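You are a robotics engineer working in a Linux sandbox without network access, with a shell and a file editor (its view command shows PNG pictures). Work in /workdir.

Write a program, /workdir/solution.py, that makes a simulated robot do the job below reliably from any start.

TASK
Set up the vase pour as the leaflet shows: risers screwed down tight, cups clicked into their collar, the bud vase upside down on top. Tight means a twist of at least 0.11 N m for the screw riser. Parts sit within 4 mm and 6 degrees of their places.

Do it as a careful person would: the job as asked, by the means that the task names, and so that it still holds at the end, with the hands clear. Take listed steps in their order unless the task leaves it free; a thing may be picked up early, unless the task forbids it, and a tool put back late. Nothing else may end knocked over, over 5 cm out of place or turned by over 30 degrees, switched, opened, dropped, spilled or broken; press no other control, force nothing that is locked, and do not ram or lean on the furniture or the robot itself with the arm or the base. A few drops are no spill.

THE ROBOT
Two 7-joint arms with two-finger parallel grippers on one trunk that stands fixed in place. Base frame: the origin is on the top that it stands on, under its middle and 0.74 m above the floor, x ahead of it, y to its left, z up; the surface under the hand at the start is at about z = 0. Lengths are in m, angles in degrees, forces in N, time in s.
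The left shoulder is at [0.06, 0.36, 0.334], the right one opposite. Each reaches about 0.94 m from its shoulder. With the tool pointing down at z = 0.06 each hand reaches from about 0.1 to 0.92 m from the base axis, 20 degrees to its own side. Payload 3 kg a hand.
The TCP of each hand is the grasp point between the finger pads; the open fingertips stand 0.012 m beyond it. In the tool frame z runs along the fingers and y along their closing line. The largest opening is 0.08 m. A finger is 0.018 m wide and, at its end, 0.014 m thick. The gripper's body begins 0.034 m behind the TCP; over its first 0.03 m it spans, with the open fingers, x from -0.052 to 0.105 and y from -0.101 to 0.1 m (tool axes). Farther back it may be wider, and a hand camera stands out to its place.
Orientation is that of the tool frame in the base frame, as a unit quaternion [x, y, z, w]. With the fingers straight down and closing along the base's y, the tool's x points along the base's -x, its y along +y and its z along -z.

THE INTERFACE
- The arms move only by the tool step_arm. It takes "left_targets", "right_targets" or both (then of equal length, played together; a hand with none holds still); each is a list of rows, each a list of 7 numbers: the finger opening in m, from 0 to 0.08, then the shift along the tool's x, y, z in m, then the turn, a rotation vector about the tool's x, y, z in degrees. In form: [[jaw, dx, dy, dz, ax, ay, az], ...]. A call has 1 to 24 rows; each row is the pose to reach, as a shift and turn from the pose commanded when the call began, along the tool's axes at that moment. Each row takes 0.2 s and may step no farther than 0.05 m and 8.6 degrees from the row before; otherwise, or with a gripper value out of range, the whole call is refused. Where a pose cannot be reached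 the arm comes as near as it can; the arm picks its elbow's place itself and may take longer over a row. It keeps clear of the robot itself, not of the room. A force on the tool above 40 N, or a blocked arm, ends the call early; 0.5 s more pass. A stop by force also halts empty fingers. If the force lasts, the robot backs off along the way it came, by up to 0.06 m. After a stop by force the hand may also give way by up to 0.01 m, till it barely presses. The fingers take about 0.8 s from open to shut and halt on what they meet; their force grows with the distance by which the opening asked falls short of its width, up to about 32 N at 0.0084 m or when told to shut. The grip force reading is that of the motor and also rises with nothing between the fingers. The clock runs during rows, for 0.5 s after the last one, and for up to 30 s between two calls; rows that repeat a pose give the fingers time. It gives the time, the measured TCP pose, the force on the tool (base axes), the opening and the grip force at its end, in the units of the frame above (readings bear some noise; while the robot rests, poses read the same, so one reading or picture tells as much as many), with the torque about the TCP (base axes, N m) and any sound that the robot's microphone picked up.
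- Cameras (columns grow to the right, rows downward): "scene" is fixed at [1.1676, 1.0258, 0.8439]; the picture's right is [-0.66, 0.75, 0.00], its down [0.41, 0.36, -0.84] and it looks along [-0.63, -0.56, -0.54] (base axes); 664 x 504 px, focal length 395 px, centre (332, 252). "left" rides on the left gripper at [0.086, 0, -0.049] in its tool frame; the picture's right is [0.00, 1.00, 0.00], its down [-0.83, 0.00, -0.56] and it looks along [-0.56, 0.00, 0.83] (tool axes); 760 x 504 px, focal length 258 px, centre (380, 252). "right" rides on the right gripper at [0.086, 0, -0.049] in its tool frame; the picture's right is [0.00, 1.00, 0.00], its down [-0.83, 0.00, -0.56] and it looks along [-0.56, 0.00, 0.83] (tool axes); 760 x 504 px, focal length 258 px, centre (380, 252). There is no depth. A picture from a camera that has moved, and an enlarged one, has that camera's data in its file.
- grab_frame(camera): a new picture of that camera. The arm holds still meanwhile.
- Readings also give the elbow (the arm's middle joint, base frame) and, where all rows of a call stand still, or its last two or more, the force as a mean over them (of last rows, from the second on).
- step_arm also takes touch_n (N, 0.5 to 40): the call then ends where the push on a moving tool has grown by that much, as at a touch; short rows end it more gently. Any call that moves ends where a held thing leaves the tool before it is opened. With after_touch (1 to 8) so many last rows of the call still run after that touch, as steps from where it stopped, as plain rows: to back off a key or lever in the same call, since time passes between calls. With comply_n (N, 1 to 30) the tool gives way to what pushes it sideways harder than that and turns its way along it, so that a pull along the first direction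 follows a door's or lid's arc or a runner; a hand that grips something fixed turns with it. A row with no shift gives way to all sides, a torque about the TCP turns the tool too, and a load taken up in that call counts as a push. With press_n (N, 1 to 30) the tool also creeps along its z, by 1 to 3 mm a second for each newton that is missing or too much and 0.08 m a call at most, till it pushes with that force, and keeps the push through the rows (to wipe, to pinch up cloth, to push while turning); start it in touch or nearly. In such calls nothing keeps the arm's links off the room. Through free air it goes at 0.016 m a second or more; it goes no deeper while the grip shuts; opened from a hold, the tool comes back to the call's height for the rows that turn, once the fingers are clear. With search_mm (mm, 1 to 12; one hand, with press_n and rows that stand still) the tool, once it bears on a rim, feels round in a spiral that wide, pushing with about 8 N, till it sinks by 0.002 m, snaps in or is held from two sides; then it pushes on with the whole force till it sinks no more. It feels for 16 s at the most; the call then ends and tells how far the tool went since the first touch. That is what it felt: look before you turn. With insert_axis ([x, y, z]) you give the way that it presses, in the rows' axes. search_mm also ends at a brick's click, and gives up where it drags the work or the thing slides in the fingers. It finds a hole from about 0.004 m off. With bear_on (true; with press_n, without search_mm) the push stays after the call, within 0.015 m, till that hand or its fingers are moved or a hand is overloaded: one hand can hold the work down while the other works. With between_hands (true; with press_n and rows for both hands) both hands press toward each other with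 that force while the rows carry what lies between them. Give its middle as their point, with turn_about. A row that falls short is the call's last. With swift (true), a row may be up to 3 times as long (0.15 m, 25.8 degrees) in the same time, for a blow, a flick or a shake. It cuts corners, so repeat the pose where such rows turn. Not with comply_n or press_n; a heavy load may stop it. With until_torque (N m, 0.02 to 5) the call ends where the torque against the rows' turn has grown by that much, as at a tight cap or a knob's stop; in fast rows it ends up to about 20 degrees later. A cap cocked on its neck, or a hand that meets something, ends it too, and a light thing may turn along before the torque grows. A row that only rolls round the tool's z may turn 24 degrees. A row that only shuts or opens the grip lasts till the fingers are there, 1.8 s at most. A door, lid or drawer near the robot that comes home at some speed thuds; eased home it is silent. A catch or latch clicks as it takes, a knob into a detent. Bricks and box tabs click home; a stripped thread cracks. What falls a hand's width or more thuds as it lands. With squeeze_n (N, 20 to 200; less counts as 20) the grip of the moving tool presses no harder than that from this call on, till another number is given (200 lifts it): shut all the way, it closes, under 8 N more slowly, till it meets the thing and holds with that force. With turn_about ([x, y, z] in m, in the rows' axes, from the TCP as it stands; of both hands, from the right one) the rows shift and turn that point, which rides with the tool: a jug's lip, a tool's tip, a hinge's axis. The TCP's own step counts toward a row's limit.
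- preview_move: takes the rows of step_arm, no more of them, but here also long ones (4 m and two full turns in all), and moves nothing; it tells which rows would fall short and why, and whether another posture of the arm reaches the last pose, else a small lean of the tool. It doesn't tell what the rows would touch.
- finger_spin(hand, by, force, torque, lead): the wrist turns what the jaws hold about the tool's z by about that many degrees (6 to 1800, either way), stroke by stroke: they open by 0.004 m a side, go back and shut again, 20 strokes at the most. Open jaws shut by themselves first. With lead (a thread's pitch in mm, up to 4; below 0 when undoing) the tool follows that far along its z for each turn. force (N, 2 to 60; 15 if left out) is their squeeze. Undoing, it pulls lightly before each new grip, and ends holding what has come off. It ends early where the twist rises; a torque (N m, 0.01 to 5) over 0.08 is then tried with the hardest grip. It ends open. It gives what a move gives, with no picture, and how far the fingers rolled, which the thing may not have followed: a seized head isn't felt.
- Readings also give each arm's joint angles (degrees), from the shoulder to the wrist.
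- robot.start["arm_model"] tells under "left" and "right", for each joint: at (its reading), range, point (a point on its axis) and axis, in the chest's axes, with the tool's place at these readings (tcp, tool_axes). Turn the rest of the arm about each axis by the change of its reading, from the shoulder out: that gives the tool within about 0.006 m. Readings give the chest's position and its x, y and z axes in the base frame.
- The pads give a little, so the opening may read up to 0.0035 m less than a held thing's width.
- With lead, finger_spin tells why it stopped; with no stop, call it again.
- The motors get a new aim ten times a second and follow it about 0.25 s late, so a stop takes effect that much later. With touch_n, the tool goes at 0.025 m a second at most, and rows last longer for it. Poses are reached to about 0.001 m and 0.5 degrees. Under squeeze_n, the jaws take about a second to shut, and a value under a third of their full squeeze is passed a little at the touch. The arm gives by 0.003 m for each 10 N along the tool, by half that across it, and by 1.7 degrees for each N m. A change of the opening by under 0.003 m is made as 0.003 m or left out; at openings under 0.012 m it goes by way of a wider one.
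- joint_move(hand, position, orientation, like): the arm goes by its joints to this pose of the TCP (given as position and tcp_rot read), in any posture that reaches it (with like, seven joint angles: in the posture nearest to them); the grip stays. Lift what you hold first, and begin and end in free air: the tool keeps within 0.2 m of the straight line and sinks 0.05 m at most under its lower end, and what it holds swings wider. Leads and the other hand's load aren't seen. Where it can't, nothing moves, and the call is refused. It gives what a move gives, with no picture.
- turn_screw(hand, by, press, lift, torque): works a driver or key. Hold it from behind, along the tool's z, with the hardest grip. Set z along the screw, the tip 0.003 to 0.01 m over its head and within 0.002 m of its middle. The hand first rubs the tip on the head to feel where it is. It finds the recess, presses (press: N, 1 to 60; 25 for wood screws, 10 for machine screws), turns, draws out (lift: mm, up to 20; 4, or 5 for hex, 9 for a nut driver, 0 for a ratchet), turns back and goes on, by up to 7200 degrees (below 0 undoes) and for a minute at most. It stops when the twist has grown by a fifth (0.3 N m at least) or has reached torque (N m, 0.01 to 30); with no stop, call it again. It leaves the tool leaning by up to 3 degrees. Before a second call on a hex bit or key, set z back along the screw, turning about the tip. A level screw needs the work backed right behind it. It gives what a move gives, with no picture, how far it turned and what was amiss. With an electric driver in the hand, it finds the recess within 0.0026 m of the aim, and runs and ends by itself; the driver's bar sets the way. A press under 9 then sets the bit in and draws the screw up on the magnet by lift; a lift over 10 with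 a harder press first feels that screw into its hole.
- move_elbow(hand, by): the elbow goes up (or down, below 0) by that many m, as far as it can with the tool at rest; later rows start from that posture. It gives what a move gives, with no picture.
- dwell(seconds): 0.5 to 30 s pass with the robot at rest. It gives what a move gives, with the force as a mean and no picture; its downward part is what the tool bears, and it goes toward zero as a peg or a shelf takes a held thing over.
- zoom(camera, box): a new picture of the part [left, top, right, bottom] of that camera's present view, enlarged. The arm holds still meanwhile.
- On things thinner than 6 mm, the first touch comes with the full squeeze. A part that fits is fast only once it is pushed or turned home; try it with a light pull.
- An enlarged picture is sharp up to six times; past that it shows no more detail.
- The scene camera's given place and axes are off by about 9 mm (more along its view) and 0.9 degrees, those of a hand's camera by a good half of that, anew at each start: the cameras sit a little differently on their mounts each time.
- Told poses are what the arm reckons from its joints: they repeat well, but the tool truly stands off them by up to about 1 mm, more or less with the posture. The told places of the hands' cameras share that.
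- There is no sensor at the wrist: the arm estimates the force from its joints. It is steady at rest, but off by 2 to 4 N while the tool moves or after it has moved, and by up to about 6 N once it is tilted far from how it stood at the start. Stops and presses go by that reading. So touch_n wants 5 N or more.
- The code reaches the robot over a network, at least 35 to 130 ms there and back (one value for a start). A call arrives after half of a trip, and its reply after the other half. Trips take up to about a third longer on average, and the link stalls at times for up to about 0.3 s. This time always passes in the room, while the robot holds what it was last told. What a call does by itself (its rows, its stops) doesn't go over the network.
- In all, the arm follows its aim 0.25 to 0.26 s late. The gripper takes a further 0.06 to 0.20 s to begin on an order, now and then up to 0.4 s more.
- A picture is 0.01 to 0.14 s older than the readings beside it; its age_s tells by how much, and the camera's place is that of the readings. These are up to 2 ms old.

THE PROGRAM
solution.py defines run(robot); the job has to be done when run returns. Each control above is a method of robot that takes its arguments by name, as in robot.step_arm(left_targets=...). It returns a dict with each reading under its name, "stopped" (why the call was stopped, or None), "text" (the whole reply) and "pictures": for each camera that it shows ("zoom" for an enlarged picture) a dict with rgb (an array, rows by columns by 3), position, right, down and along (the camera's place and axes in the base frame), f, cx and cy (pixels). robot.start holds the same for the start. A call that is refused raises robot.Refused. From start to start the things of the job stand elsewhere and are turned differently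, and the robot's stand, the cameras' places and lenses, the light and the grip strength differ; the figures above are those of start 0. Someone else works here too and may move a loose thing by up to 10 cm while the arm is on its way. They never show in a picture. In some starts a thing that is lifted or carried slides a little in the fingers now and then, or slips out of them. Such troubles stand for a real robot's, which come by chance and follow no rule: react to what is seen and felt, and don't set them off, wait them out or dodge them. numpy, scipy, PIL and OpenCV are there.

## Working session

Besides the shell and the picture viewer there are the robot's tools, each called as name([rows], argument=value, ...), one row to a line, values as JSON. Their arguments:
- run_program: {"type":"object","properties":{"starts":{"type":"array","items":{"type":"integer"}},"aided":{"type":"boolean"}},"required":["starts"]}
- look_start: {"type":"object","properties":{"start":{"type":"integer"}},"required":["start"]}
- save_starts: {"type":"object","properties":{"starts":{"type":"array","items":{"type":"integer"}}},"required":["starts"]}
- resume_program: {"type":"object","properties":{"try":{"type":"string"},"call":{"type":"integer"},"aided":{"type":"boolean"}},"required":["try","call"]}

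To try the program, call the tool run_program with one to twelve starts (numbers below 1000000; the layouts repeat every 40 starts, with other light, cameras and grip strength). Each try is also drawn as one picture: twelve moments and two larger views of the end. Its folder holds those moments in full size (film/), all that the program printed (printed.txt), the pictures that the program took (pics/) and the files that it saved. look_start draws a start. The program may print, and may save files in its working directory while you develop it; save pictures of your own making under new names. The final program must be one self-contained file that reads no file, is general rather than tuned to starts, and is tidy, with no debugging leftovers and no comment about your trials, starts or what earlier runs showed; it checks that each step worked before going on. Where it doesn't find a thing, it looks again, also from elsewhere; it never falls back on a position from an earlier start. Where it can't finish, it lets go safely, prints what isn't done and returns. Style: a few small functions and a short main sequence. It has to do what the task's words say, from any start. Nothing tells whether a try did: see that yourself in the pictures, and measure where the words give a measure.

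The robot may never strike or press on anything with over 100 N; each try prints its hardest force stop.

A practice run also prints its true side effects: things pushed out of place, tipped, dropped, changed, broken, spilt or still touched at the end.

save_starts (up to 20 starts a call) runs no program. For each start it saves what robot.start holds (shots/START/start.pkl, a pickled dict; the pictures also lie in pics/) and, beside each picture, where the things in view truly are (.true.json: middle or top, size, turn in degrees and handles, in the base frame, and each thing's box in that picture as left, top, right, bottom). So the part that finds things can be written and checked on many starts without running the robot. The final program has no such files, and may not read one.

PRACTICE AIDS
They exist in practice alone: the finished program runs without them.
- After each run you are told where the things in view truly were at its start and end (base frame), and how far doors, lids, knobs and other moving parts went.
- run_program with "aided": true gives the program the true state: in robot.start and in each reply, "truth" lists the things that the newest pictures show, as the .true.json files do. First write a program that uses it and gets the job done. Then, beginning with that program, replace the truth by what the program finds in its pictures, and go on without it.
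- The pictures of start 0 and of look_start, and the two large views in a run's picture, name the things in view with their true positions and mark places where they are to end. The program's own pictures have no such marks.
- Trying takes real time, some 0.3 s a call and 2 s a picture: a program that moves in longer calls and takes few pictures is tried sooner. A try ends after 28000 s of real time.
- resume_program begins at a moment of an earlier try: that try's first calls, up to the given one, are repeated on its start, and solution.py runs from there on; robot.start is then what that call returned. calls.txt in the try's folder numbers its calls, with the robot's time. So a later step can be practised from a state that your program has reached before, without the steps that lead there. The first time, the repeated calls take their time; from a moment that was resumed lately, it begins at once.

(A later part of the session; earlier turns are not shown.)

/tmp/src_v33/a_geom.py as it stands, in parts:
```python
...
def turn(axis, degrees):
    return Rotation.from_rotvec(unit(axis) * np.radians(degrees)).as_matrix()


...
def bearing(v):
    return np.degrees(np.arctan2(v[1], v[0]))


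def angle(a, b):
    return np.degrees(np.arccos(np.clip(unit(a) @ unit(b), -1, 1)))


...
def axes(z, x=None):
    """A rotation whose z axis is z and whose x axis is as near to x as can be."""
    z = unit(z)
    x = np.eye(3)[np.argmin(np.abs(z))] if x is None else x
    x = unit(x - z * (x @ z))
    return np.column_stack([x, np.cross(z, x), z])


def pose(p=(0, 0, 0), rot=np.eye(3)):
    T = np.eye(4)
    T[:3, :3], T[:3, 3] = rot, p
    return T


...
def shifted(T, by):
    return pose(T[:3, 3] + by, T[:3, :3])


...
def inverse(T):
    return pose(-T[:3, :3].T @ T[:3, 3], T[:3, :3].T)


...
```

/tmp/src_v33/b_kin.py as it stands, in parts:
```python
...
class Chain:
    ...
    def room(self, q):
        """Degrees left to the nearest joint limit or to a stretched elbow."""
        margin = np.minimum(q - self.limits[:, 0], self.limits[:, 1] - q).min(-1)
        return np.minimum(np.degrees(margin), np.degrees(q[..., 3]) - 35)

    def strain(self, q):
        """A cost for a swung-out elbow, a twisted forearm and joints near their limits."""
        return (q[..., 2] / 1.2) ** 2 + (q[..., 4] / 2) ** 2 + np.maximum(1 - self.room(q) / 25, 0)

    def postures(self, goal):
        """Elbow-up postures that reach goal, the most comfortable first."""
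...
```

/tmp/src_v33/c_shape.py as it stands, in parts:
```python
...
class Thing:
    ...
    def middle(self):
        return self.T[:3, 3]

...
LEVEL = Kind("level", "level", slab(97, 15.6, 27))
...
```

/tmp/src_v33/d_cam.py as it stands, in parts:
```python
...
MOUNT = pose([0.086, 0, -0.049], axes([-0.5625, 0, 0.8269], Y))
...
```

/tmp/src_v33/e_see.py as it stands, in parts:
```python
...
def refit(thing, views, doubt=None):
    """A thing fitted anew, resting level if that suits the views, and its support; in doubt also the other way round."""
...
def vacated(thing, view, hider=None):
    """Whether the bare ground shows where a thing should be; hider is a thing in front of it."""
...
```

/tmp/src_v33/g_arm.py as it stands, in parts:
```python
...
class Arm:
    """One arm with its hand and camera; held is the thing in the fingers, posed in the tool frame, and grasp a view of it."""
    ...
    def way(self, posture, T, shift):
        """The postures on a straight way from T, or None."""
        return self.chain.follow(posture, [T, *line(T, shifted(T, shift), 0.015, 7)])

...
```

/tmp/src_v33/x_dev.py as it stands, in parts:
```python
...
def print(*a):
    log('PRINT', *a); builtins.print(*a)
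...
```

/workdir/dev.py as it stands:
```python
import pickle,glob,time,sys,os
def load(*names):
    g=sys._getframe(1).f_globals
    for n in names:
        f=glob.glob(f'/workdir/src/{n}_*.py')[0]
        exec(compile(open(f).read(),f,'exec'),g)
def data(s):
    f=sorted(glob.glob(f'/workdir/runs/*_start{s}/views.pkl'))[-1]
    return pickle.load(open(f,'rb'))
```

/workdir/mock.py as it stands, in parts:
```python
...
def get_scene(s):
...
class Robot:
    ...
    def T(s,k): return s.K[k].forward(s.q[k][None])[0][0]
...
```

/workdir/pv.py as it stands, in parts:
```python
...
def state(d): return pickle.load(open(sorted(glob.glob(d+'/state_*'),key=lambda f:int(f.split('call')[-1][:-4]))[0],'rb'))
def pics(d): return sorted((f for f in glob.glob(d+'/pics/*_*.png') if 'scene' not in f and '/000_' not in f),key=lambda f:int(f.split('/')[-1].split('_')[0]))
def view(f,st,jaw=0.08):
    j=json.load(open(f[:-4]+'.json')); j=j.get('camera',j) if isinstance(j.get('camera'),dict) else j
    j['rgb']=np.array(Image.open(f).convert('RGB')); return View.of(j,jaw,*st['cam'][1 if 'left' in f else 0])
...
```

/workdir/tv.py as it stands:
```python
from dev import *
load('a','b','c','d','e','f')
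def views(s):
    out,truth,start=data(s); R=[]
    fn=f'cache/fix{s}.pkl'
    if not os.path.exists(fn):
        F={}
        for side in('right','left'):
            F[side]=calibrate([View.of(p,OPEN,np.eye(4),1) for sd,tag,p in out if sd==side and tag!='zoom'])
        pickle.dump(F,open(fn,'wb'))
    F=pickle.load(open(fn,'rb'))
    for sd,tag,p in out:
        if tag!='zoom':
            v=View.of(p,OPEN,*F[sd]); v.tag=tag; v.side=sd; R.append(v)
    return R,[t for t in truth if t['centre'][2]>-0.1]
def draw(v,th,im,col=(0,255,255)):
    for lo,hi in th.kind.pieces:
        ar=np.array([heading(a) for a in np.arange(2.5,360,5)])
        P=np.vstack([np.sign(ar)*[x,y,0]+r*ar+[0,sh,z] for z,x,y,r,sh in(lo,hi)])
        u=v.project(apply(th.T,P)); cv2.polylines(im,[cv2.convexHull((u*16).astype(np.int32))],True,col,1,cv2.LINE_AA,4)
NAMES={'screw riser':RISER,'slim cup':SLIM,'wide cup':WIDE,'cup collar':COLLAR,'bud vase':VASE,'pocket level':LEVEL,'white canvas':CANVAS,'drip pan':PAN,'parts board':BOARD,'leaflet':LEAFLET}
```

```bash
cd /workdir; cat mock.py; cat pv.py; cat src/x_dev.py; cat mall.sh lg.sh
```

```text
import sys,pickle,time,os,glob,types,traceback
m=types.ModuleType('sol'); sys.modules['sol']=m; G=m.__dict__
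for f in sorted(glob.glob('/workdir/src/[a-w]_*.py')): exec(compile(open(f).read(),f,'exec'),G)
globals().update({k:v for k,v in G.items() if not k.startswith('__')})
from dev import data
KINDS={k.name:k for k in(RISER,SLIM,WIDE,COLLAR,VASE,LEVEL,CANVAS,PAN,BOARD,LEAFLET)}
NAMES={'screw riser':RISER,'slim cup':SLIM,'wide cup':WIDE,'cup collar':COLLAR,'bud vase':VASE,'pocket level':LEVEL,'white canvas':CANVAS}
def get_scene(s):
    fn=f'cache/scene{s}.pkl'
    if os.path.exists(fn): return pickle.load(open(fn,'rb'))
    out,truth,start=data(s); F=pickle.load(open(f'cache/fix{s}.pkl','rb'))
    sides=[[View.of(p,OPEN,*F[sd]) for sd,tag,p in out if sd==side and (tag=='sur' or (s<12 and tag=='cal' and False))] for side in('right','left')]
    sc=Scene()
    map_room(sc,sides[0]+sides[1],[View.of(p,OPEN,*F[sd]) for sd,tag,p in out if tag=='cal'])
    find_parts(sc,sides); found=sc.loose
    for t in truth:
        k=NAMES.get(t['name'])
        if k and not any(f.kind is k and np.linalg.norm(f.middle-t['centre'])<0.008 for f in found):
            print(s,'from truth',t['name'],t['centre'],t['tilt'])
            if k is VASE: found=[f for f in found if f.kind is not k]
            found.append(Thing(k,pose(t['centre'],axes(turn(Z,t['yaw']-90)@turn(Y,t['tilt'])@Z*(-1 if k is VASE else 1)))))
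    for f in found:
        if abs(f.axis[2])>0.99: f.T=pose(f.middle,axes(Z*f.axis[2],f.T[:3,0]))
    sc.loose=found
    pickle.dump(sc,open(fn,'wb')); return pickle.load(open(fn,'rb'))
class Refused(Exception): pass
class Robot:
    Refused=Refused
    def __init__(s,start):
        s.start=start; s.K={k:Chain(start,k) for k in('left','right')}; s.q={k:np.radians(start[k+'_joint angles']) for k in s.K}; s.w={k:0.08 for k in s.K}; s.t=0; s.n=0; s.pics=0
        s.start=dict(start,**s.reply())
    def T(s,k): return s.K[k].forward(s.q[k][None])[0][0]
    def reply(s,**kw):
        r={'stopped':None,'text':'snap','clock':s.t}
        for k in s.K:
            T=s.T(k); r.update({k+'_position':T[:3,3],k+'_tcp_rot':Rotation.from_matrix(T[:3,:3]).as_quat(),k+'_joint angles':np.degrees(s.q[k]),k+'_width':s.w[k],k+'_force':[0,0,0],k+'_mean force':[0,0,0],k+'_wrist_torque':[0,0,0]})
        return dict(r,**kw)
    def step_arm(s,left_targets=None,right_targets=None,**kw):
        for k,rows in(('left',left_targets),('right',right_targets)):
            if rows:
                assert len(rows)<=24
                T0=s.T(k); P=[T0@pose(r[1:4],Rotation.from_rotvec(r[4:],degrees=True).as_matrix()) for r in rows]
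                for A,B in zip([T0]+P,P):
                    assert np.linalg.norm((A-B)[:3,3])<=0.05 and Rotation.from_matrix(A[:3,:3].T@B[:3,:3]).magnitude()<=np.radians(8.6)
                    q,ok=s.K[k].solve(s.q[k][None],B,12); s.q[k]=q[0]
                    if not ok[0] or s.K[k].room(q[0])<0: print('   !! row not reached',k,s.K[k].room(q[0]))
                jaw=rows[-1][0]
                if jaw==0 and s.w[k]>0.062 or jaw==0 and not s.arms[k].held:
                    T=s.T(k); ys=np.arange(0.045,0,-0.0002); w=0
                    for th in s.scene.loose+s.scene.built[4:]:
                        d=th.distance(apply(T,ys[:,None,None]*Y+np.outer((-0.006,0.003,0.012),Z))).min(1)
                        if (d<0).any(): w=max(w,2*ys[(d<0).argmax()])
                    if not s.arms[k].held: s.w[k]=0.04 if left_targets and right_targets else w
                elif jaw>0: s.w[k]=jaw
                n=len(rows)
        s.t+=0.6+0.2*n; s.n+=1; return s.reply()
    def joint_move(s,hand,position,orientation,like):
        q,ok=s.K[hand].solve(np.radians(like)[None],pose(position,Rotation.from_quat(orientation).as_matrix()),12); assert ok[0]
        s.q[hand]=q[0]; s.t+=2.2; s.n+=1; return s.reply()
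    def finger_spin(s,hand,**kw):
        s.t+=165; s.w[hand]=0.055
        th=min(s.scene.loose,key=lambda t:np.linalg.norm(t.middle-s.T(hand)[:3,3])); pass
        return s.reply(text='twist',stopped='the twist at the wrist rose',**{'fingers rolled':2100})
    def dwell(s,seconds):
        s.t+=seconds; d=(s.T('left')-s.T('right'))[:3,3]; return s.reply(left_force=unit(d)*2*max(0,0.19-np.linalg.norm(d))*1200)
def trial(s,verbose=False):
    sc0=get_scene(s); _,_,start=data(s); R=Robot(start); R.arms={}
    def survey(arms,scene):
        for a in arms: R.arms[a.side]=a
        R.scene=scene
        if not scene.pan:
            scene.__dict__.update(sc0.__dict__); scene.cleared=np.zeros(3)
            for t in [*scene.loose,scene.pan,*scene.boards]: t.kind=KINDS[t.kind.name]
    G['survey']=survey
    def look(self): R.pics+=1; return None
    G['Arm'].look=look; G['vacated']=lambda *a:False; G['check_hold']=lambda *a:0; G['follow_pan']=lambda *a:None
    G['refit']=lambda th,v,d=None:(th,1); G['lacks_vial']=lambda *a:False; G['outline']=lambda *a:None; G['fit']=lambda th,*a:th
    def sink(self,goal): self.slide(shifted(goal,Z*(0.012 if self.held or self.jaw==0 else 0.016)),step=0.002); return True
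    G['Arm'].sink=sink
    if 'td0' not in G: G['td0']=G['touch_down']
    G['touch_down']=lambda arm,tool,farther=0:G['td0'](arm,tool)
    G['let_down']=lambda arms,grips,level:G['carry'](arms,grips,shifted(G['held_canvas'](arms,grips),-Z*0.018))
    if 'pc0' not in G: G['pc0']=G['plan_carry']
    def pc(arms,c,p):
        t=time.time(); r=G['pc0'](arms,c,p); print('   carry',r[1],'turn %.0f'%wrap(bearing(r[0][:3,0])-bearing(c.T[:3,0])),[(np.round((c.T@g)[:2,3],2).tolist(),round(angle(g[:3,2],-Z)),'out' if g[2,0]<0 else 'in') for g,_ in r[2]],'t %.0f'%(time.time()-t)); return r
    G['plan_carry']=pc
    if 'pd0' not in G: G['pd0']=G['put_down']
    def pd(arm,goals):
        th=G['pd0'](arm,goals)
        if verbose: print('      put',th.kind.name,th.middle.round(3),'tilt %.0f'%angle(th.axis,Z))
        return th
    G['put_down']=pd
    if verbose:
        if 'gl0' not in G: G['gl0']=G['Arm'].glide
        def gl(self,goal,exits=()):
            top=[0]; mv=self.move
            def move(T,**k): top[0]=max(top[0],T[2,3]); mv(T,**k)
            self.move=move; t=time.time(); r=G['gl0'](self,goal,exits); del self.move; print('      glide',r,'top %.3f goal %.3f tilt %.0f t %.1f'%(top[0],goal[2,3],angle(goal[:3,2],-Z),time.time()-t)); return r
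        G['Arm'].glide=gl
        if 'pp0' not in G: G['pp0']=G['plan_pick']
        def pp(arm,thing,goals,depth):
            t=time.time(); r=G['pp0'](arm,thing,goals,depth); T=r[1]@r[0]
            print('   pick',arm.side,thing.kind.name,np.round(thing.middle,3),'tilt %.0f'%angle(thing.axis,Z),'tool tilt %.0f'%angle(T[:3,2],-Z),'cam z %.2f'%T[2,0],'pitch %.0f'%angle(r[0][:3,2],-Z),'t %.1f'%(time.time()-t)); return r
        G['plan_pick']=pp
    t=time.time(); G['run'](R); print(s,'sim %.0f s, calls %d, pics %d, cpu %.0f'%(R.t,R.n,R.pics,time.time()-t),'built',len(R.scene.built),flush=True)
if __name__=='__main__':
    for s in [a for a in sys.argv[1:] if a!='-v']:
        try: trial(int(s),'-v' in sys.argv)
        except Exception: traceback.print_exc()
# helpers: views from a run's saved pictures
from dev import *
load('a','b','c','d','e','f','g','h','i','j','k')
import json
from PIL import Image
exec('def draw'+open('tv.py').read().split('def draw')[1])
KINDS={k.name:k for k in(RISER,SLIM,WIDE,COLLAR,VASE,LEVEL,CANVAS,PAN,BOARD,LEAFLET)}
def state(d): return pickle.load(open(sorted(glob.glob(d+'/state_*'),key=lambda f:int(f.split('call')[-1][:-4]))[0],'rb'))
def pics(d): return sorted((f for f in glob.glob(d+'/pics/*_*.png') if 'scene' not in f and '/000_' not in f),key=lambda f:int(f.split('/')[-1].split('_')[0]))
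def view(f,st,jaw=0.08):
    j=json.load(open(f[:-4]+'.json')); j=j.get('camera',j) if isinstance(j.get('camera'),dict) else j
    j['rgb']=np.array(Image.open(f).convert('RGB')); return View.of(j,jaw,*st['cam'][1 if 'left' in f else 0])
def world(d,step,s):
    st=pickle.load(open(glob.glob(f'{d}/state_{step}_*')[0],'rb')); sc=Scene(); sc.pan,sc.desk=Thing(PAN,st['pan']),st['desk']
    for k in('fixed','boards','built','loose'): setattr(sc,k,[Thing(KINDS[n],T) if n in KINDS else cuboid((0,0,0),2*h,T) for n,T,h in st[k]])
    class R: start=pickle.load(open(f'shots/{s}/start.pkl','rb'))
    arms=[Arm(R,k,sc) for k in('right','left')]; arms[0].other,arms[1].other=arms[::-1]
    return arms,sc
import re
def grabs(d):
    """DEV call number -> picture file"""
    log=open(d+'/log.txt').read(); refused=[int(m) for m in re.findall(r'^(\d+)\|\d+ +REFUSED',log,re.M)]
    calls=[int(l.split()[0]) for l in open(d+'/calls.txt') if 'grab_frame' in l]
    if not any('refused' in l for l in open(d+'/calls.txt')):
        out=[]
        for c in calls:
            for r in refused: c+= c>=r
            out.append(c)
        calls=out
    return dict(zip(calls,pics(d)))
def refits(pat,name=None):
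    """close looks: (label, kind, estimate middle, truth middle, true tilt, true yaw, views)"""
    R=[]
    for d in sorted(glob.glob('runs/'+pat)):
        g=grabs(d); st=state(d); cs=sorted(g)
        for m in re.finditer(r'^(\d+)\|\d+ refit (.*?) \[(.*?)\] tilt (\S+) yaw (\S+) \| err \[(.*?)\] tilt (\S+) yaw (\S+) sup (\S+)',open(d+'/log.txt').read(),re.M):
            if name and m[2]!=name: continue
            n=int(m[1]); est=np.array(m[3].split(),float)/1000; tr=est-np.array(m[6].split(),float)/1000
            cc=[c for c in cs if c<=n][-2:]
            R.append(dict(label=f'{d[5:]}:{n}',kind=KINDS[m[2]],est=est,tilt=float(m[4]),yaw=float(m[5]),truth=tr,ttilt=float(m[7]),tyaw=float(m[8]),sup=float(m[9]),views=[view(g[c],st) for c in cc]))
    return R


# ---- development logging
import pickle, time, base64, traceback, builtins
LOGF = open('log.txt', 'w'); DEV = dict(truth=[], clock=0, n=0, views=[], arms=None, k=0)
def log(*a):
    builtins.print('%d|%.0f' % (DEV['n'], DEV['clock']), *a, file=LOGF, flush=True)
def print(*a):
    log('PRINT', *a); builtins.print(*a)
TN = {'riser': 'screw riser', 'slim cup': 'slim cup', 'wide cup': 'wide cup', 'collar': 'cup collar', 'vase': 'bud vase', 'level': 'pocket level', 'canvas': 'white canvas', 'pan': 'drip pan'}
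def mm(v): return '[' + ' '.join('%.1f' % (x * 1000) for x in v) + ']'
def truth_of(th):
    T = [t for t in DEV['truth'] if t['name'] == TN.get(th.kind.name)]
    return min(T, key=lambda t: np.linalg.norm(t['centre'] - th.middle)) if T else None
def versus(th):
    s = '%s %s tilt %.1f yaw %.1f' % (th.kind.name, mm(th.middle), angle(th.axis, Z), bearing(th.axis if th.kind.round else th.T[:3, 0]))
    if t := truth_of(th):
        s += ' | err %s tilt %s yaw %s' % (mm(th.middle - t['centre'] + (0.004 * Z if th.kind is PAN else 0)), t['tilt'], t['yaw'])
    return s
def wrapfn(owner, name, after):
    inner = owner[name] if isinstance(owner, dict) else getattr(owner, name)
    def outer(*a, **k):
        r = inner(*a, **k); after(r, *a, **k); return r
    owner.__setitem__(name, outer) if isinstance(owner, dict) else setattr(owner, name, outer)
class Spy:
    def __init__(s, robot): s.robot = robot; s.start = robot.start; s.Refused = robot.Refused
    def __getattr__(s, name):
        def f(**k):
            try: r = getattr(s.robot, name)(**k)
            except s.Refused as e:
                log('  refused', name, e, k if name == 'joint_move' else ''); raise
            DEV['n'] += 1
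            DEV['clock'] = r.get('clock', DEV['clock'])
            if r.get('truth') and name == 'grab_frame': DEV['truth'] = r['truth']
            if name != 'grab_frame':
                sides = [x for x in ('right', 'left') if x + '_targets' in k or k.get('hand') == x]
                extra = [l for l in r['text'].split('\n') if l and not l.startswith(('left_', 'right_', 'chest', 'clock', 'head', 'left joints', 'right joints'))]
                opt = {a: b for a, b in k.items() if a not in ('left_targets', 'right_targets', 'hand', 'position', 'orientation', 'like', 'insert_axis')}
                off = ''
                if name == 'joint_move':
                    d = np.abs(np.array(k['like']) - r[k['hand'] + '_joint angles']).max()
                    if d > 8: off = 'OFF POSTURE %s vs %s' % (np.round(k['like']), r[k['hand'] + '_joint angles'])
                if any('leant' in l or 'blocked' in l for l in extra): off += ' JOINTS %s %s' % (r['right_joint angles'], r['left_joint angles'])
                extra = [l for l in extra if not l.startswith('stops so far')]
                log('  ', name if not off and not extra else name.replace('joint_', 'j'), opt or '', *('%s %s w%.1f F%s' % (x[0], mm(r[x + '_position']), r[x + '_width'] * 1000, r[x + '_force']) for x in sides), extra or '', off)
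            return r
        return f
G = globals()
wrapfn(G, 'refit', lambda r, th, v, d=None: log('refit', versus(r[0]), 'sup %.2f' % r[1], 'moved', mm(r[0].middle - th.middle)))
wrapfn(G, 'plan_pick', lambda r, arm, th, *a: log('plan', arm.side, th.kind.name, 'tool tilt %.0f cam z %.2f pitch %.0f at %s' % (angle((r[1] @ r[0])[:3, 2], -Z), (r[1] @ r[0])[2, 0], angle(r[0][:3, 2], -Z), mm((r[1] @ r[0])[:3, 3]))))
def dump(tag, **k):
    pickle.dump(k, open('%s_%03d.pkl' % (tag, DEV['n']), 'wb'))
def raw(v): return dict(rgb=cv2.imencode('.png', v.rgb)[1], told=v.told, f=v.f, middle=v.middle, jaw=v.jaw, fix=v.fix, gain=v.gain)
def after_look(view, arm):
    if arm.held:
        DEV['arm'] = arm
        th = Thing(arm.held.kind, arm.T @ arm.held.T); t = truth_of(th)
        view.dev = dict(view=raw(view), tool=arm.T, held=arm.held.T, kind=th.kind.name, truth=t, n=DEV['n'])
wrapfn(Arm, 'look', after_look)
_slide = slide_between
def slide_between(held, before, after):
    arm = DEV['arm']; dump('held', **after.dev, grasp=before.dev)
    S, d = _slide(held, before, after); new = Thing(held.kind, S @ held.T); s = ''
    if after.dev['truth'] and before.dev['truth']:
        a, b = (apply(inverse(v.dev['tool']), v.dev['truth']['centre']) for v in (before, after))
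        s = 'TRUE slide %s off %s tilt %s' % (mm(b - a), mm(b - new.middle), after.dev['truth']['tilt'])
    log('hold', held.kind.name, 'd %.1f' % (d * 1000), mm(new.middle - held.middle), 'rot %.0f' % np.degrees(np.arcsin(S[0, 2])), s)
    return S, d
wrapfn(G, 'follow_pan', lambda r, sc, v: log('pan', versus(sc.pan)))
wrapfn(G, 'feel_top', lambda r, *a: log('top at %.1f' % (r * 1000)))
wrapfn(G, 'plan_carry', lambda r, arms, c, p: log('carry', r[1], 'turn %.0f' % wrap(bearing(r[0][:3, 0]) - bearing(c.T[:3, 0])), [(mm((c.T @ g)[:3, 3]), round(angle(g[:3, 2], -Z)), round(float(g[2, 0]), 2)) for g, _ in r[2]]))
wrapfn(G, 'lay_canvas', lambda r, arms, c, p: log('laid', versus(c), 'place', mm(p[:3, 3])))
wrapfn(G, 'touch_down', lambda r, *a, **k: log('lowered, above goal %.1f' % (r * 1000)))
def after_survey(r, arms, sc):
    log('survey', *('\n     ' + versus(t) for t in [sc.pan, *sc.loose])); save_state(arms, sc, 's')
wrapfn(G, 'survey', after_survey)
def save_state(arms, scene, tag):
    def tt(t): return (t.kind.name, t.T, t.kind.half)
    st = dict(cam=[(a.fix, a.gain) for a in arms], pan=scene.pan.T, desk=scene.desk, **{k: [tt(t) for t in getattr(scene, k)] for k in ('fixed', 'boards', 'built', 'loose')})
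    pickle.dump(st, open('state_%s_call%d.pkl' % (tag, DEV['n']), 'wb'))
def load_state(arms, scene, blob):
    st = pickle.loads(base64.b64decode(blob)); K = {k.name: k for k in (*PARTS, PAN, BOARD, LEAFLET)}
    for a, (f, g) in zip(arms, st['cam']): a.fix, a.gain = f, g; a.jaw = OPEN if a.width > 0.078 else a.width
    scene.pan, scene.desk = Thing(PAN, st['pan']), st['desk']
    for k in ('fixed', 'boards', 'built', 'loose'):
        setattr(scene, k, [Thing(K[n], T) if n in K else cuboid((0, 0, 0), 2 * h, T) for n, T, h in st[k]])
class Enough(BaseException): pass
_do_next, _run = do_next, run
def do_next(arms, scene, trouble):
    if STATE and not scene.pan: load_state(arms, scene, STATE)
    if len(scene.built) >= LAST: raise Enough
    log('=== STEP', len(scene.built) + 1, left_to_do(scene)[0].name, 'cpu %.0f' % time.process_time())
    try: _do_next(arms, scene, trouble)
    except Trouble: raise
    except Exception:
        print('BUG', traceback.format_exc()); raise
    save_state(arms, scene, len(scene.built))
def run(robot):
    try: _run(Spy(robot))
    except Enough: pass
    except Exception:
        log(traceback.format_exc()); raise
    log('END cpu %.0f' % time.process_time())
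(python3 mock.py 0 2 4 6 8 10 12 14 16 $1 > o1.txt 2>&1 &  python3 mock.py 1 3 5 7 9 11 13 15 $1 > o2.txt 2>&1; wait); cat o1.txt o2.txt | uniq -c | cut -c5-200
# lg.sh dir from to [width] : compact log between calls
awk -F'|' -v a=$2 -v b=$3 '$1+0>=a && $1+0<=b' runs/$1/log.txt | grep -v "joint_move\|^     " | sed "s/the force on the tool changed by as much as was asked; the commanded pose now lies on the row.*/touch/; s/stopped in row/STOP/; s/ (right hand)//; s/ (left hand)//; s/    step_arm/ s/" | cut -c1-${4:-170}
```

```bash
cd /workdir; (python3 -c "import mock; [mock.get_scene(s) for s in (21,22,23,24,25)]" > o1.txt 2>&1 & python3 -c "import mock; [mock.get_scene(s) for s in (27,28,29,30,31)]" > o2.txt 2>&1; wait); cat o1.txt o2.txt | tail -20 | cut -c1-200; cat runs/033_start28/printed.txt; cat runs/033_start25/printed.txt; ls runs/033_start28
```

```text
Setback: no room to handle the slim cup
Setback: nothing can be moved out of the way
Setback: no room to handle the slim cup
Setback: nothing can be moved out of the way
Setback: no room to handle the slim cup
Setback: nothing can be moved out of the way
Setback: no room to handle the slim cup
Setback: nothing can be moved out of the way
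Setback: no room to handle the slim cup
Setback: nothing can be moved out of the way
Setback: no room to handle the slim cup
Setback: nothing can be moved out of the way
Setback: no room to handle the slim cup
Setback: nothing can be moved out of the way
Setback: no room to handle the slim cup
Setback: nothing can be moved out of the way
Setback: no room to handle the slim cup
Setback: nothing can be moved out of the way
Setback: no room to handle the slim cup
Setback: nothing can be moved out of the way
Setback: no room to handle the slim cup
Setback: nothing can be moved out of the way
Setback: no room to handle the slim cup
Setback: nothing can be moved out of the way
Setback: no room to handle the slim cup
Setback: nothing can be moved out of the way
Setback: no room to handle the slim cup
Setback: nothing can be moved out of the way
Setback: no room to handle the slim cup
Setback: nothing can be moved out of the way
Setback: no room over the level
Setback: the level has moved
Setback: no room over the level
Not done: level, slim cup, vase
Setback: the riser has slid in the fingers
Setback: the vase has slid in the fingers
Setback: no room for the hand at the vase's place
Setback: no room for the hand at the vase's place
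Setback: no room for the hand at the vase's place
Setback: no room for the hand at the vase's place
Setback: joint_move was refused: it found no way there; nothing moved
Setback: the left hand was held up
Looking again: the left hand was held up
Looking again: the left hand was held up
Looking again: the left hand was held up
Setback: the left hand was held up
Looking again: the left hand was held up
Looking again: the left hand was held up
Looking again: the left hand was held up
Setback: the left hand was held up
Not done: vase
calls.txt
film
film.png
pics
printed.txt
solution.py
state_c_call0.pkl
views.pkl
```

```bash
cd /workdir; cat recon.py | head -50; ls runs/033_start28/pics | wc -l; grep -c . runs/033_start28/calls.txt; grep -n grab_frame runs/033_start28/calls.txt | awk '{print $1}' | tr '\n' ' ' | cut -c1-3000; head -5 runs/033_start28/calls.txt; ls runs/033_start28/pics | tail -5
```

```text
# views.pkl, camera fixes and a state file from the pictures of a run of the final build
from pv import *
from itertools import groupby
def pic(f):
    j=json.load(open(f[:-4]+'.json')); j=j.get('camera',j) if isinstance(j.get('camera'),dict) else j
    j['rgb']=np.array(Image.open(f).convert('RGB')); return j
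for d in sys.argv[1:]:
    s=int(d.split('start')[1]); groups=[(k,list(g)) for k,g in groupby(pics(d),lambda f:'left' if 'left' in f else 'right')][:2]
    out,F=[],{}
    for side,fs in groups:
        fs=fs[:9]; P=[pic(f) for f in fs]
        F[side]=calibrate([View.of(p,OPEN,np.eye(4),np.ones(3)) for p in P])
        out+=[(side,'sur' if k>=len(P)-4 else 'cal',p) for k,p in enumerate(P)]
    pickle.dump((out,[],pickle.load(open(f'shots/{s%40}/start.pkl','rb'))),open(d+'/views.pkl','wb')); pickle.dump(F,open(f'cache/fix{s}.pkl','wb'))
    pickle.dump(dict(cam=[F['right'],F['left']]),open(d+'/state_c_call0.pkl','wb'))
    print(d,[len(g) for _,g in groups],flush=True)
716
987
3:3 6:6 8:8 10:10 12:12 14:14 16:16 18:18 20:20 23:23 26:26 28:28 30:30 32:32 34:34 36:36 38:38 40:40 42:42 44:44 46:46 48:48 54:54 57:57 59:59 64:64 89:89 91:91 93:93 95:95 101:101 104:104 106:106 111:111 136:136 138:138 140:140 142:142 146:146 149:149 151:151 154:154 162:162 164:164 166:166 168:168 171:171 174:174 176:176 180:180 204:204 206:206 208:208 210:210 213:213 216:216 218:218 222:222 230:230 232:232 234:234 236:236 239:239 242:242 244:244 248:248 269:269 271:271 275:275 277:277 283:283 284:284 311:311 313:313 315:315 317:317 319:319 321:321 323:323 325:325 328:328 331:331 333:333 338:338 346:346 348:348 353:353 355:355 357:357 359:359 361:361 364:364 366:366 371:371 378:378 380:380 383:383 385:385 387:387 389:389 392:392 395:395 397:397 402:402 421:421 423:423 425:425 427:427 429:429 431:431 433:433 435:435 437:437 439:439 441:441 443:443 446:446 448:448 450:450 452:452 455:455 457:457 459:459 461:461 463:463 465:465 467:467 469:469 472:472 474:474 478:478 480:480 482:482 484:484 486:486 488:488 490:490 492:492 494:494 496:496 498:498 500:500 502:502 504:504 506:506 508:508 510:510 512:512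 514:514 516:516 518:518 520:520 522:522 524:524 527:527 529:529 531:531 533:533 535:535 537:537 539:539 541:541 543:543 545:545 549:549 551:551 553:553 555:555 557:557 559:559 561:561 563:563 565:565 567:567 570:570 572:572 574:574 576:576 579:579 581:581 583:583 585:585 587:587 589:589 591:591 593:593 596:596 598:598 601:601 603:603 605:605 607:607 609:609 611:611 613:613 615:615 617:617 619:619 621:621 623:623 625:625 627:627 629:629 631:631 634:634 636:636 638:638 640:640 643:643 645:645 647:647 649:649 651:651 653:653 655:655 657:657 660:660 662:662 666:666 668:668 670:670 672:672 674:674 676:676 678:678 680:680 682:682 684:684 686:686 688:688 690:690 692:692 694:694 696:696 698:698 700:700 702:702 704:704 706:706 708:708 710:710 712:712 715:715 717:717 719:719 721:721 723:723 725:725 727:727 729:729 731:731 733:733 737:737 739:739 741:741 743:743 745:745 747:747 749:749 751:751 753:753 755:755 758:758 760:760 762:762 764:764 767:767 769:769 771:771 773:773 775:775 777:777 779:779 781:781 784:784 786:786 789:789 791:791 793:793 795:795 797:797 799:799 801:801 803:803 805:805 807:807 809:809 811:811 813:813 815:815 817:817 819:819 822:822 824:824 826:826 828:828 831:831 833:833 835:835 837:837 839:839 841:841 843:843 845:845 848:848 850:850 854:854 856:856 858:858 860:860 862:862 864:864 866:866 868:868 870:870 872:872 874:874 876:876 878:878 880:880 882:882 884:884 886:886 888:888 890:890 892:892 894:894 896:896 901:901 904:904 906:906 911:911 921:921 923:923 925:925 927:927 931:931 934:934 936:936 938:938 940:940 944:944 946:946 948:948 950:950 953:953 955:955 957:957 959:959 963:963 966:966 968:968 973:973 983:983 985:985 
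1 2.0 s joint_move
2 5.6 s joint_move
3 5.7 s grab_frame
4 7.6 s joint_move
5 9.3 s joint_move
993_left.png
995_left.json
995_left.png
997_left.json
997_left.png
```

View /workdir/runs/033_start28/film.png

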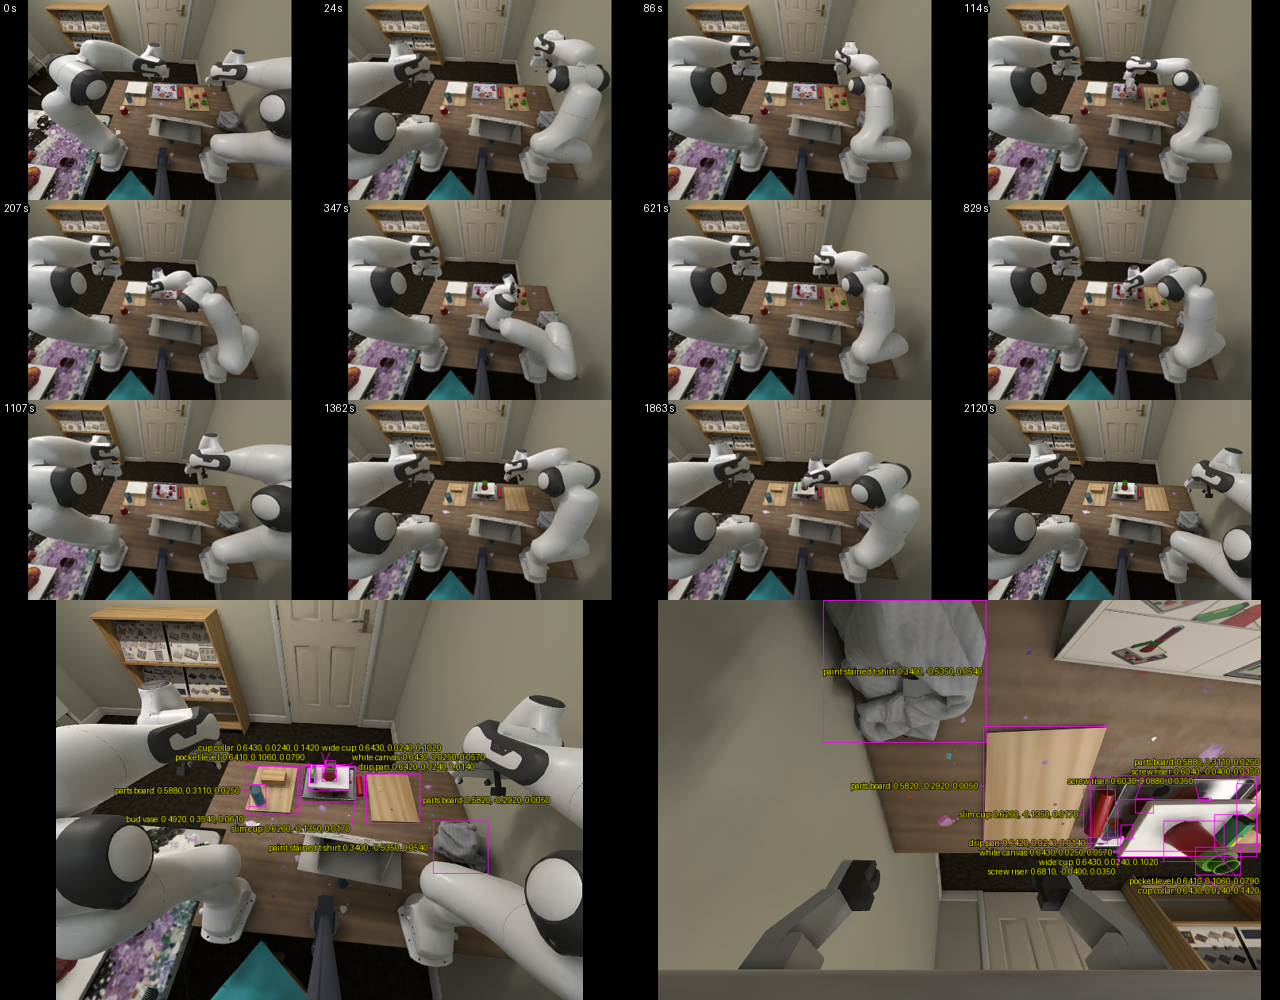

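```bash
cd /workdir; cat > t54.py <<'E'
from pv import *
import mock
d='runs/033_start28'
sc=mock.get_scene(28)
for t in sc.loose: print(t.kind.name,t.middle.round(3),round(angle(t.axis,Z)),round(bearing(t.axis)))
print('pan',sc.pan.middle.round(3),bearing(sc.pan.T[:3,0]),[ (b.middle.round(3),round(bearing(b.T[:3,0]))) for b in sc.boards])
st=state(d); P=pics(d)
from itertools import groupby
V=[(f,view(f,st)) for f in P if int(f.split('/')[-1].split('_')[0])>420]
print([ (f.split('/')[-1][:-4],np.round(v.eye,2).tolist()) for f,v in V[:40]])
E
python3 t54.py 2>&1 | tail -20 | cut -c1-2500
```

```text
canvas [0.638 0.31  0.042] 0 0
wide cup [0.376 0.379 0.035] 0 0
vase [0.492 0.352 0.06 ] 180 -180
slim cup [ 0.628 -0.135  0.021] 95 -178
riser [ 0.722 -0.249  0.026] 88 61
riser [ 0.617 -0.381  0.026] 90 162
riser [ 0.596 -0.295  0.026] 88 86
riser [ 0.496 -0.286  0.028] 87 -72
collar [ 0.53  -0.365  0.021] 0 0
level [ 0.511 -0.237  0.024] 0 0
pan [0.649 0.025 0.01 ] -88.45377112662713 [(array([ 0.583, -0.292,  0.004]), 2), (array([0.588, 0.308, 0.004]), 1)]
[('421_right', [0.62, -0.12, 0.31]), ('423_right', [0.5, 0.06, 0.31]), ('425_right', [0.58, -0.46, 0.23]), ('428_right', [0.44, -0.29, 0.23]), ('431_right', [0.44, -0.36, 0.15]), ('434_right', [0.44, -0.36, 0.09]), ('436_right', [0.44, -0.36, 0.12]), ('441_right', [0.56, 0.0, 0.24]), ('460_right', [0.62, -0.12, 0.35]), ('462_right', [0.5, 0.06, 0.35]), ('464_right', [0.62, -0.12, 0.35]), ('466_right', [0.5, 0.06, 0.35]), ('468_right', [0.57, -0.27, 0.23]), ('470_right', [0.49, -0.07, 0.23]), ('473_right', [0.62, -0.28, 0.22]), ('475_right', [0.48, -0.12, 0.22]), ('477_right', [0.36, -0.13, 0.46]), ('479_right', [0.56, -0.07, 0.43]), ('481_right', [0.56, -0.37, 0.43]), ('483_right', [0.36, -0.37, 0.45]), ('486_left', [0.35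, 0.13, 0.45]), ('488_left', [0.56, 0.07, 0.42]), ('490_left', [0.56, 0.37, 0.42]), ('492_left', [0.35, 0.37, 0.44]), ('495_right', [0.57, -0.11, 0.35]), ('497_right', [0.52, 0.11, 0.35]), ('499_right', [0.62, -0.28, 0.23]), ('501_right', [0.48, -0.12, 0.23]), ('503_right', [0.57, -0.27, 0.22]), ('505_right', [0.49, -0.07, 0.22]), ('507_right', [0.49, -0.17, 0.38]), ('509_right', [0.49, -0.41, 0.37]), ('512_left', [0.48, 0.17, 0.37]), ('514_left', [0.48, 0.41, 0.36]), ('518_right', [0.67, -0.12, 0.35]), ('520_right', [0.49, 0.01, 0.35]), ('522_right', [0.62, -0.28, 0.23]), ('524_right', [0.48, -0.12, 0.23]), ('527_right', [0.62, -0.28, 0.22]), ('529_right', [0.48, -0.12, 0.22])]
```

```bash
cd /workdir; cat > t54.py <<'E'
from pv import *
d='runs/033_start28'
st=state(d); P=pics(d)
V=[(int(f.split('/')[-1].split('_')[0]),view(f,st)) for f in P if int(f.split('/')[-1].split('_')[0])>470 and 'left' in f]
level=Thing(LEVEL,pose((0.641,0.106,0.079),turn(Z,1.5)))
groups=[]
for n,v in V:
    if groups and n-groups[-1][-1][0]<=3: groups[-1].append((n,v))
    else: groups.append([(n,v)])
for g in groups[:9]:
    vs=[v for _,v in g]
    seen,b=refit(level,vs)
    print([n for n,_ in g],[int(vacated(level,v)) for v in vs],'moved',((seen.middle-level.middle)*1000).round(1),'sup %.2f'%b,'tilt %.0f'%angle(seen.axis,Z))
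E
python3 t54.py 2>&1 | tail -20 | cut -c1-250
```

```text
[486, 488, 490, 492] [0, 0, 0, 0] moved [ 0.5 -3.7 -0.5] sup 0.80 tilt 0
[512, 514] [0, 0] moved [ 0.9 -3.  -0.1] sup 0.88 tilt 0
[539, 541, 543, 545] [0, 0, 0, 0] moved [ 0.6 -3.2 -0.7] sup 0.88 tilt 0
[568, 570, 572, 574, 576, 578, 580, 582, 584, 587] [0, 0, 0, 0, 0, 0, 0, 0, 0, 0] moved [ 0.7 -3.1 -1.2] sup 0.87 tilt 0
[612, 614, 616, 618] [0, 0, 0, 0] moved [ 0.2 -3.4 -0. ] sup 0.80 tilt 0
[638, 640] [0, 0] moved [ 0.4 -3.5 -1.7] sup 0.89 tilt 0
[677, 679, 681, 683] [0, 0, 0, 0] moved [ 0.3 -3.4 -0.4] sup 0.81 tilt 0
[703, 705] [0, 0] moved [ 1.1 -3.2 -1.2] sup 0.90 tilt 0
[730, 732, 734, 736] [0, 0, 0, 0] moved [ 0.6 -3.1 -0.3] sup 0.87 tilt 0
```

```bash
cd /workdir; awk '$1>=560 && $1<=660' runs/033_start25/calls.txt | tr '\n' ';' | cut -c1-3000; cat > t55.py <<'E'
from pv import *
import mock
d='runs/033_start25'
sc=mock.get_scene(25)
for t in sc.loose: print(t.kind.name,t.middle.round(3),round(angle(t.axis,Z)),round(bearing(t.axis)))
print('pan',sc.pan.middle.round(3),bearing(sc.pan.T[:3,0]),[ (b.middle.round(3),round(bearing(b.T[:3,0]))) for b in sc.boards])
st=state(d); P=pics(d)
C=[int(l.split()[0]) for l in open(d+'/calls.txt') if 'grab_frame' in l]
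for c,f in zip(C,P):
    if 520<c<660:
        v=view(f,st); T=v.told@inverse(MOUNT); print(c,f.split('/')[-1],T[:3,3].round(3),'z',T[:3,2].round(2),'x',T[:3,0].round(2))
E
python3 t55.py 2>&1 | tail -70 | cut -c1-200
```

```text
560 1543.5 s step_arm;561 1545.0 s step_arm;562 1546.5 s step_arm;563 1547.9 s step_arm;564 1551.0 s joint_move;565 1552.7 s joint_move;566 1554.5 s joint_move;567 1555.8 s joint_move;568 1557.3 s step_arm;569 1560.3 s joint_move;570 1562.3 s joint_move;571 1565.5 s joint_move;572 1565.7 s grab_frame;573 1566.5 s step_arm;574 1569.4 s step_arm;575 1570.5 s step_arm;576 1571.9 s step_arm;577 1574.7 s joint_move;578 1577.3 s joint_move;579 1579.1 s joint_move;580 1579.3 s grab_frame;581 1582.8 s joint_move;582 1582.9 s grab_frame;583 1584.7 s joint_move;584 1584.8 s grab_frame;585 1587.3 s joint_move;586 1587.4 s grab_frame;587 1588.7 s step_arm;588 1590.5 s joint_move;589 1590.6 s grab_frame;590 1593.3 s joint_move;591 1593.5 s grab_frame;592 1595.3 s joint_move;593 1595.4 s grab_frame;594 1597.9 s joint_move;595 1598.0 s grab_frame;596 1599.6 s step_arm;597 1601.4 s joint_move;598 1603.1 s joint_move;599 1604.3 s step_arm;600 1604.5 s grab_frame;601 1605.8 s step_arm;602 1607.1 s joint_move;603 1608.3 s step_arm;604 1608.4 s grab_frame;605 1611.3 s joint_move;606 1613.2 s joint_move;607 1613.3 s grab_frame;608 1615.8 s joint_move;609 1615.9 s grab_frame;610 1621.6 s step_arm;611 1625.4 s joint_move;612 1625.6 s grab_frame;613 1628.7 s step_arm;614 1630.7 s step_arm;615 1630.8 s grab_frame;616 1632.0 s step_arm;617 1632.2 s grab_frame;618 1638.6 s step_arm;619 1644.0 s step_arm;620 1648.5 s step_arm;621 1649.3 s step_arm;622 1649.4 s grab_frame;623 1651.8 s step_arm;624 1657.2 s step_arm;625 1662.6 s step_arm;626 1665.8 s step_arm;627 1667.0 s step_arm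;628 1668.4 s step_arm;629 1670.2 s step_arm;630 1671.4 s step_arm;631 1675.2 s step_arm;632 1676.1 s step_arm;633 1677.1 s step_arm;634 1678.0 s step_arm;635 1679.0 s step_arm;636 1679.9 s step_arm;637 1680.9 s step_arm;638 1681.8 s step_arm;639 1682.7 s step_arm;640 1683.7 s step_arm;
canvas [0.643 0.278 0.045] 0 0
wide cup [0.374 0.255 0.038] 0 0
vase [0.474 0.364 0.062] 180 -180
slim cup [ 0.634 -0.281  0.025] 89 -26
riser [ 0.738 -0.308  0.019] 88 88
riser [ 0.625 -0.379  0.026] 88 -32
riser [ 0.672 -0.211  0.019] 84 -133
riser [ 0.518 -0.31   0.026] 89 64
collar [ 0.54  -0.391  0.021] 9 -61
level [ 0.507 -0.237  0.024] 0 0
pan [ 0.533 -0.034  0.01 ] 99.42292204776801 [(array([ 0.575, -0.344,  0.004]), -4), (array([0.593, 0.277, 0.004]), 0)]
526 569_right.png [ 0.634 -0.098  0.329] z [-0.24 -0.16 -0.96] x [-0.79 -0.54  0.29]
528 571_right.png [0.51  0.082 0.329] z [-0.24 -0.16 -0.96] x [-0.79 -0.54  0.29]
534 577_left.png [ 0.498 -0.151  0.271] z [-0.22  0.19 -0.96] x [-0.73  0.62  0.29]
538 581_left.png [0.639 0.016 0.27 ] z [-0.22  0.19 -0.96] x [-0.73  0.61  0.29]
540 583_left.png [0.524 0.256 0.19 ] z [-0.29 -0.   -0.96] x [-0.96 -0.01  0.29]
542 585_left.png [0.522 0.476 0.19 ] z [-0.29 -0.   -0.96] x [-0.96 -0.01  0.29]
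548 591_left.png [0.46 0.42 0.07] z [ 0.26 -0.97 -0.  ] x [-0. -0.  1.]
551 594_left.png [0.475 0.362 0.07 ] z [ 0.26 -0.97 -0.  ] x [-0. -0.  1.]
553 596_left.png [0.475 0.362 0.1  ] z [ 0.26 -0.97 -0.  ] x [-0. -0.  1.]
558 602_left.png [ 0.533 -0.036  0.323] z [-0.5  -0.87 -0.  ] x [ 0. -0. -1.]
572 620_left.png [0.376 0.442 0.047] z [-0.  0. -1.] x [ 0. -1. -0.]
580 628_right.png [ 0.482 -0.198  0.322] z [-0.37  0.   -0.93] x [-0.93 -0.    0.37]
582 630_right.png [ 0.669 -0.121  0.286] z [-0.44 -0.16 -0.88] x [-0.83 -0.3   0.47]
584 632_right.png [ 0.673 -0.441  0.286] z [-0.47  0.   -0.88] x [-0.88 -0.    0.47]
586 634_right.png [ 0.481 -0.44   0.313] z [-0.38  0.   -0.93] x [-0.93 -0.    0.38]
589 637_left.png [0.483 0.2   0.323] z [-0.37 -0.   -0.93] x [-0.93 -0.    0.37]
591 639_left.png [0.671 0.122 0.286] z [-0.44  0.16 -0.88] x [-0.83  0.3   0.47]
593 641_left.png [0.673 0.441 0.287] z [-0.46 -0.   -0.89] x [-0.89 -0.    0.46]
595 643_left.png [0.483 0.44  0.313] z [-0.37 -0.   -0.93] x [-0.93 -0.    0.37]
600 648_left.png [ 0.5   -0.149  0.273] z [-0.22  0.19 -0.96] x [-0.74  0.61  0.29]
604 652_left.png [0.641 0.019 0.272] z [-0.22  0.19 -0.96] x [-0.74  0.61  0.29]
607 655_left.png [0.458 0.356 0.157] z [-0.28 -0.08 -0.96] x [-0.92 -0.26  0.29]
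609 657_left.png [0.399 0.568 0.156] z [-0.28 -0.08 -0.96] x [-0.92 -0.26  0.29]
612 660_left.png [0.383 0.466 0.084] z [-0.   -0.16 -0.99] x [ 0.    0.99 -0.16]
615 663_left.png [0.382 0.456 0.025] z [ 0.   -0.17 -0.99] x [ 0.    0.99 -0.17]
617 665_left.png [0.382 0.456 0.055] z [ 0.   -0.17 -0.99] x [ 0.    0.99 -0.17]
622 671_left.png [ 0.534 -0.032  0.338] z [ 0.25  0.96 -0.13] x [0.03 0.13 0.99]
```

```bash
cd /workdir; cat > t56.py <<'E'
from pv import *
import mock
sc=mock.get_scene(25)
class R: start=pickle.load(open(f'shots/25/start.pkl','rb'))
arms=[Arm(R,k,sc) for k in('right','left')]; arms[0].other,arms[1].other=arms[::-1]
a=arms[1]
print(np.degrees(a.chain.limits).round())
for z in(0.338,0.22):
  T=pose((0.534,-0.032,z),axes((0.25,0.96,-0.13),np.array((0.03,0.13,0.99))))
  for q in a.chain.postures(T):
    print(z,np.degrees(q).round(),a.chain.room(q).round(),a.chain.strain(q).round(2))
    w=a.way(q,T,-0.06*T[:3,2])
    if w is not None:
        print('   back',np.degrees(w[-1]).round(),a.chain.room(w[-1]).round()); T2=shifted(T,-0.06*T[:3,2])
        w=a.way(w[-1],T2,Z*(0.38-T2[2,3]))
        if w is not None: print('   up',np.degrees(w[-1]).round(),a.chain.room(w[-1]).round())
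E
python3 t56.py 2>&1 | tail -70 | cut -c1-200; ls runs/033_start25/film; grep -h "leant\|fell short\|falls short\|as near" runs/03[0-2]*/log.txt | cut -c1-400 | head
```

```text
[[-164.  164.]
 [ -99.   99.]
 [-164.  164.]
 [   6.  174.]
 [-164.  164.]
 [ -33.  179.]
 [-209.  119.]]
0.338 [ 70.  47. -20.  69. -51. 118. -58.] 34.0 0.28
   back [ 71.  60. -21.  46. -51. 127. -66.] 11.0
   up [ 71.  59. -22.  44. -53. 128. -70.] 9.0
0.338 [ 58.  46.   0.  68. -61. 125. -54.] 33.0 0.29
   back [ 63.  59.  -2.  45. -65. 132. -63.] 10.0
   up [ 63.  58.  -3.  42. -67. 133. -68.] 7.0
0.338 [ 82.  52. -40.  71. -39. 112. -63.] 36.0 0.46
   back [ 78.  64. -39.  48. -37. 122. -70.] 13.0
   up [ 78.  63. -41.  45. -39. 124. -74.] 10.0
0.338 [ 46.  47.  20.  67. -72. 132. -51.] 32.0 0.48
   back [ 55.  60.  17.  44. -79. 137. -62.] 9.0
   up [ 56.  59.  16.  41. -81. 138. -66.] 6.0
0.338 [ 35.  52.  40.  67. -85. 140. -49.] 32.0 0.89
   back [ 48.  63.  35.  44. -94. 143. -61.] 9.0
   up [ 50.  62.  33.  41. -96. 143. -66.] 6.0
0.338 [ 94.  65. -65.  72. -21. 105. -74.] 34.0 0.93
   back [ 86.  72. -63.  49. -19. 117. -78.] 14.0
   up [ 86.  71. -65.  47. -20. 119. -81.] 12.0
0.338 [  25.   64.   65.   67. -107.  152.  -51.] 27.0 1.77
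   back [  41.   70.   58.   45. -116.  150.  -63.] 10.0
   up [  43.   67.   56.   43. -118.  150.  -68.] 8.0
0.22 [ 70.  57. -20.  69. -45. 113. -50.] 34.0 0.24
   back [ 70.  69. -20.  46. -44. 123. -57.] 11.0
   up [ 72.  60. -24.  44. -51. 128. -71.] 9.0
0.22 [ 57.  55.   0.  68. -57. 120. -45.] 33.0 0.25
   back [ 62.  68.  -1.  45. -59. 128. -54.] 10.0
   up [ 64.  58.  -5.  42. -65. 133. -68.] 7.0
0.22 [ 82.  62. -40.  71. -31. 106. -57.] 36.0 0.41
   back [ 78.  73. -39.  48. -29. 118. -62.] 13.0
   up [ 80.  64. -44.  45. -36. 123. -75.] 10.0
0.22 [ 45.  57.  20.  67. -70. 127. -42.] 32.0 0.45
   back [ 54.  69.  17.  43. -74. 133. -52.] 8.0
   up [ 57.  59.  14.  41. -80. 138. -66.] 6.0
0.22 [ 35.  63.  40.  66. -84. 136. -39.] 31.0 0.88
   back [ 48.  73.  36.  43. -90. 139. -51.] 8.0
   up [ 50.  62.  33.  41. -95. 143. -66.] 6.0
0.22 [ 94.  77. -65.  72. -10. 101. -69.] 22.0 1.01
   back [ 86.  82. -64.  49.  -9. 114. -71.] 14.0
   up [ 87.  73. -70.  47. -16. 118. -83.] 12.0
0.22 [  24.   75.   65.   66. -108.  149.  -41.] 24.0 1.82
   back [  41.   80.   60.   44. -115.  147.  -53.] 9.0
   up [  43.   68.   57.   43. -118.  150.  -68.] 8.0
00_0s.png
01_26s.png
02_58s.png
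03_108s.png
04_137s.png
05_291s.png
06_386s.png
07_589s.png
08_816s.png
09_1140s.png
10_1406s.png
11_1684s.png
```

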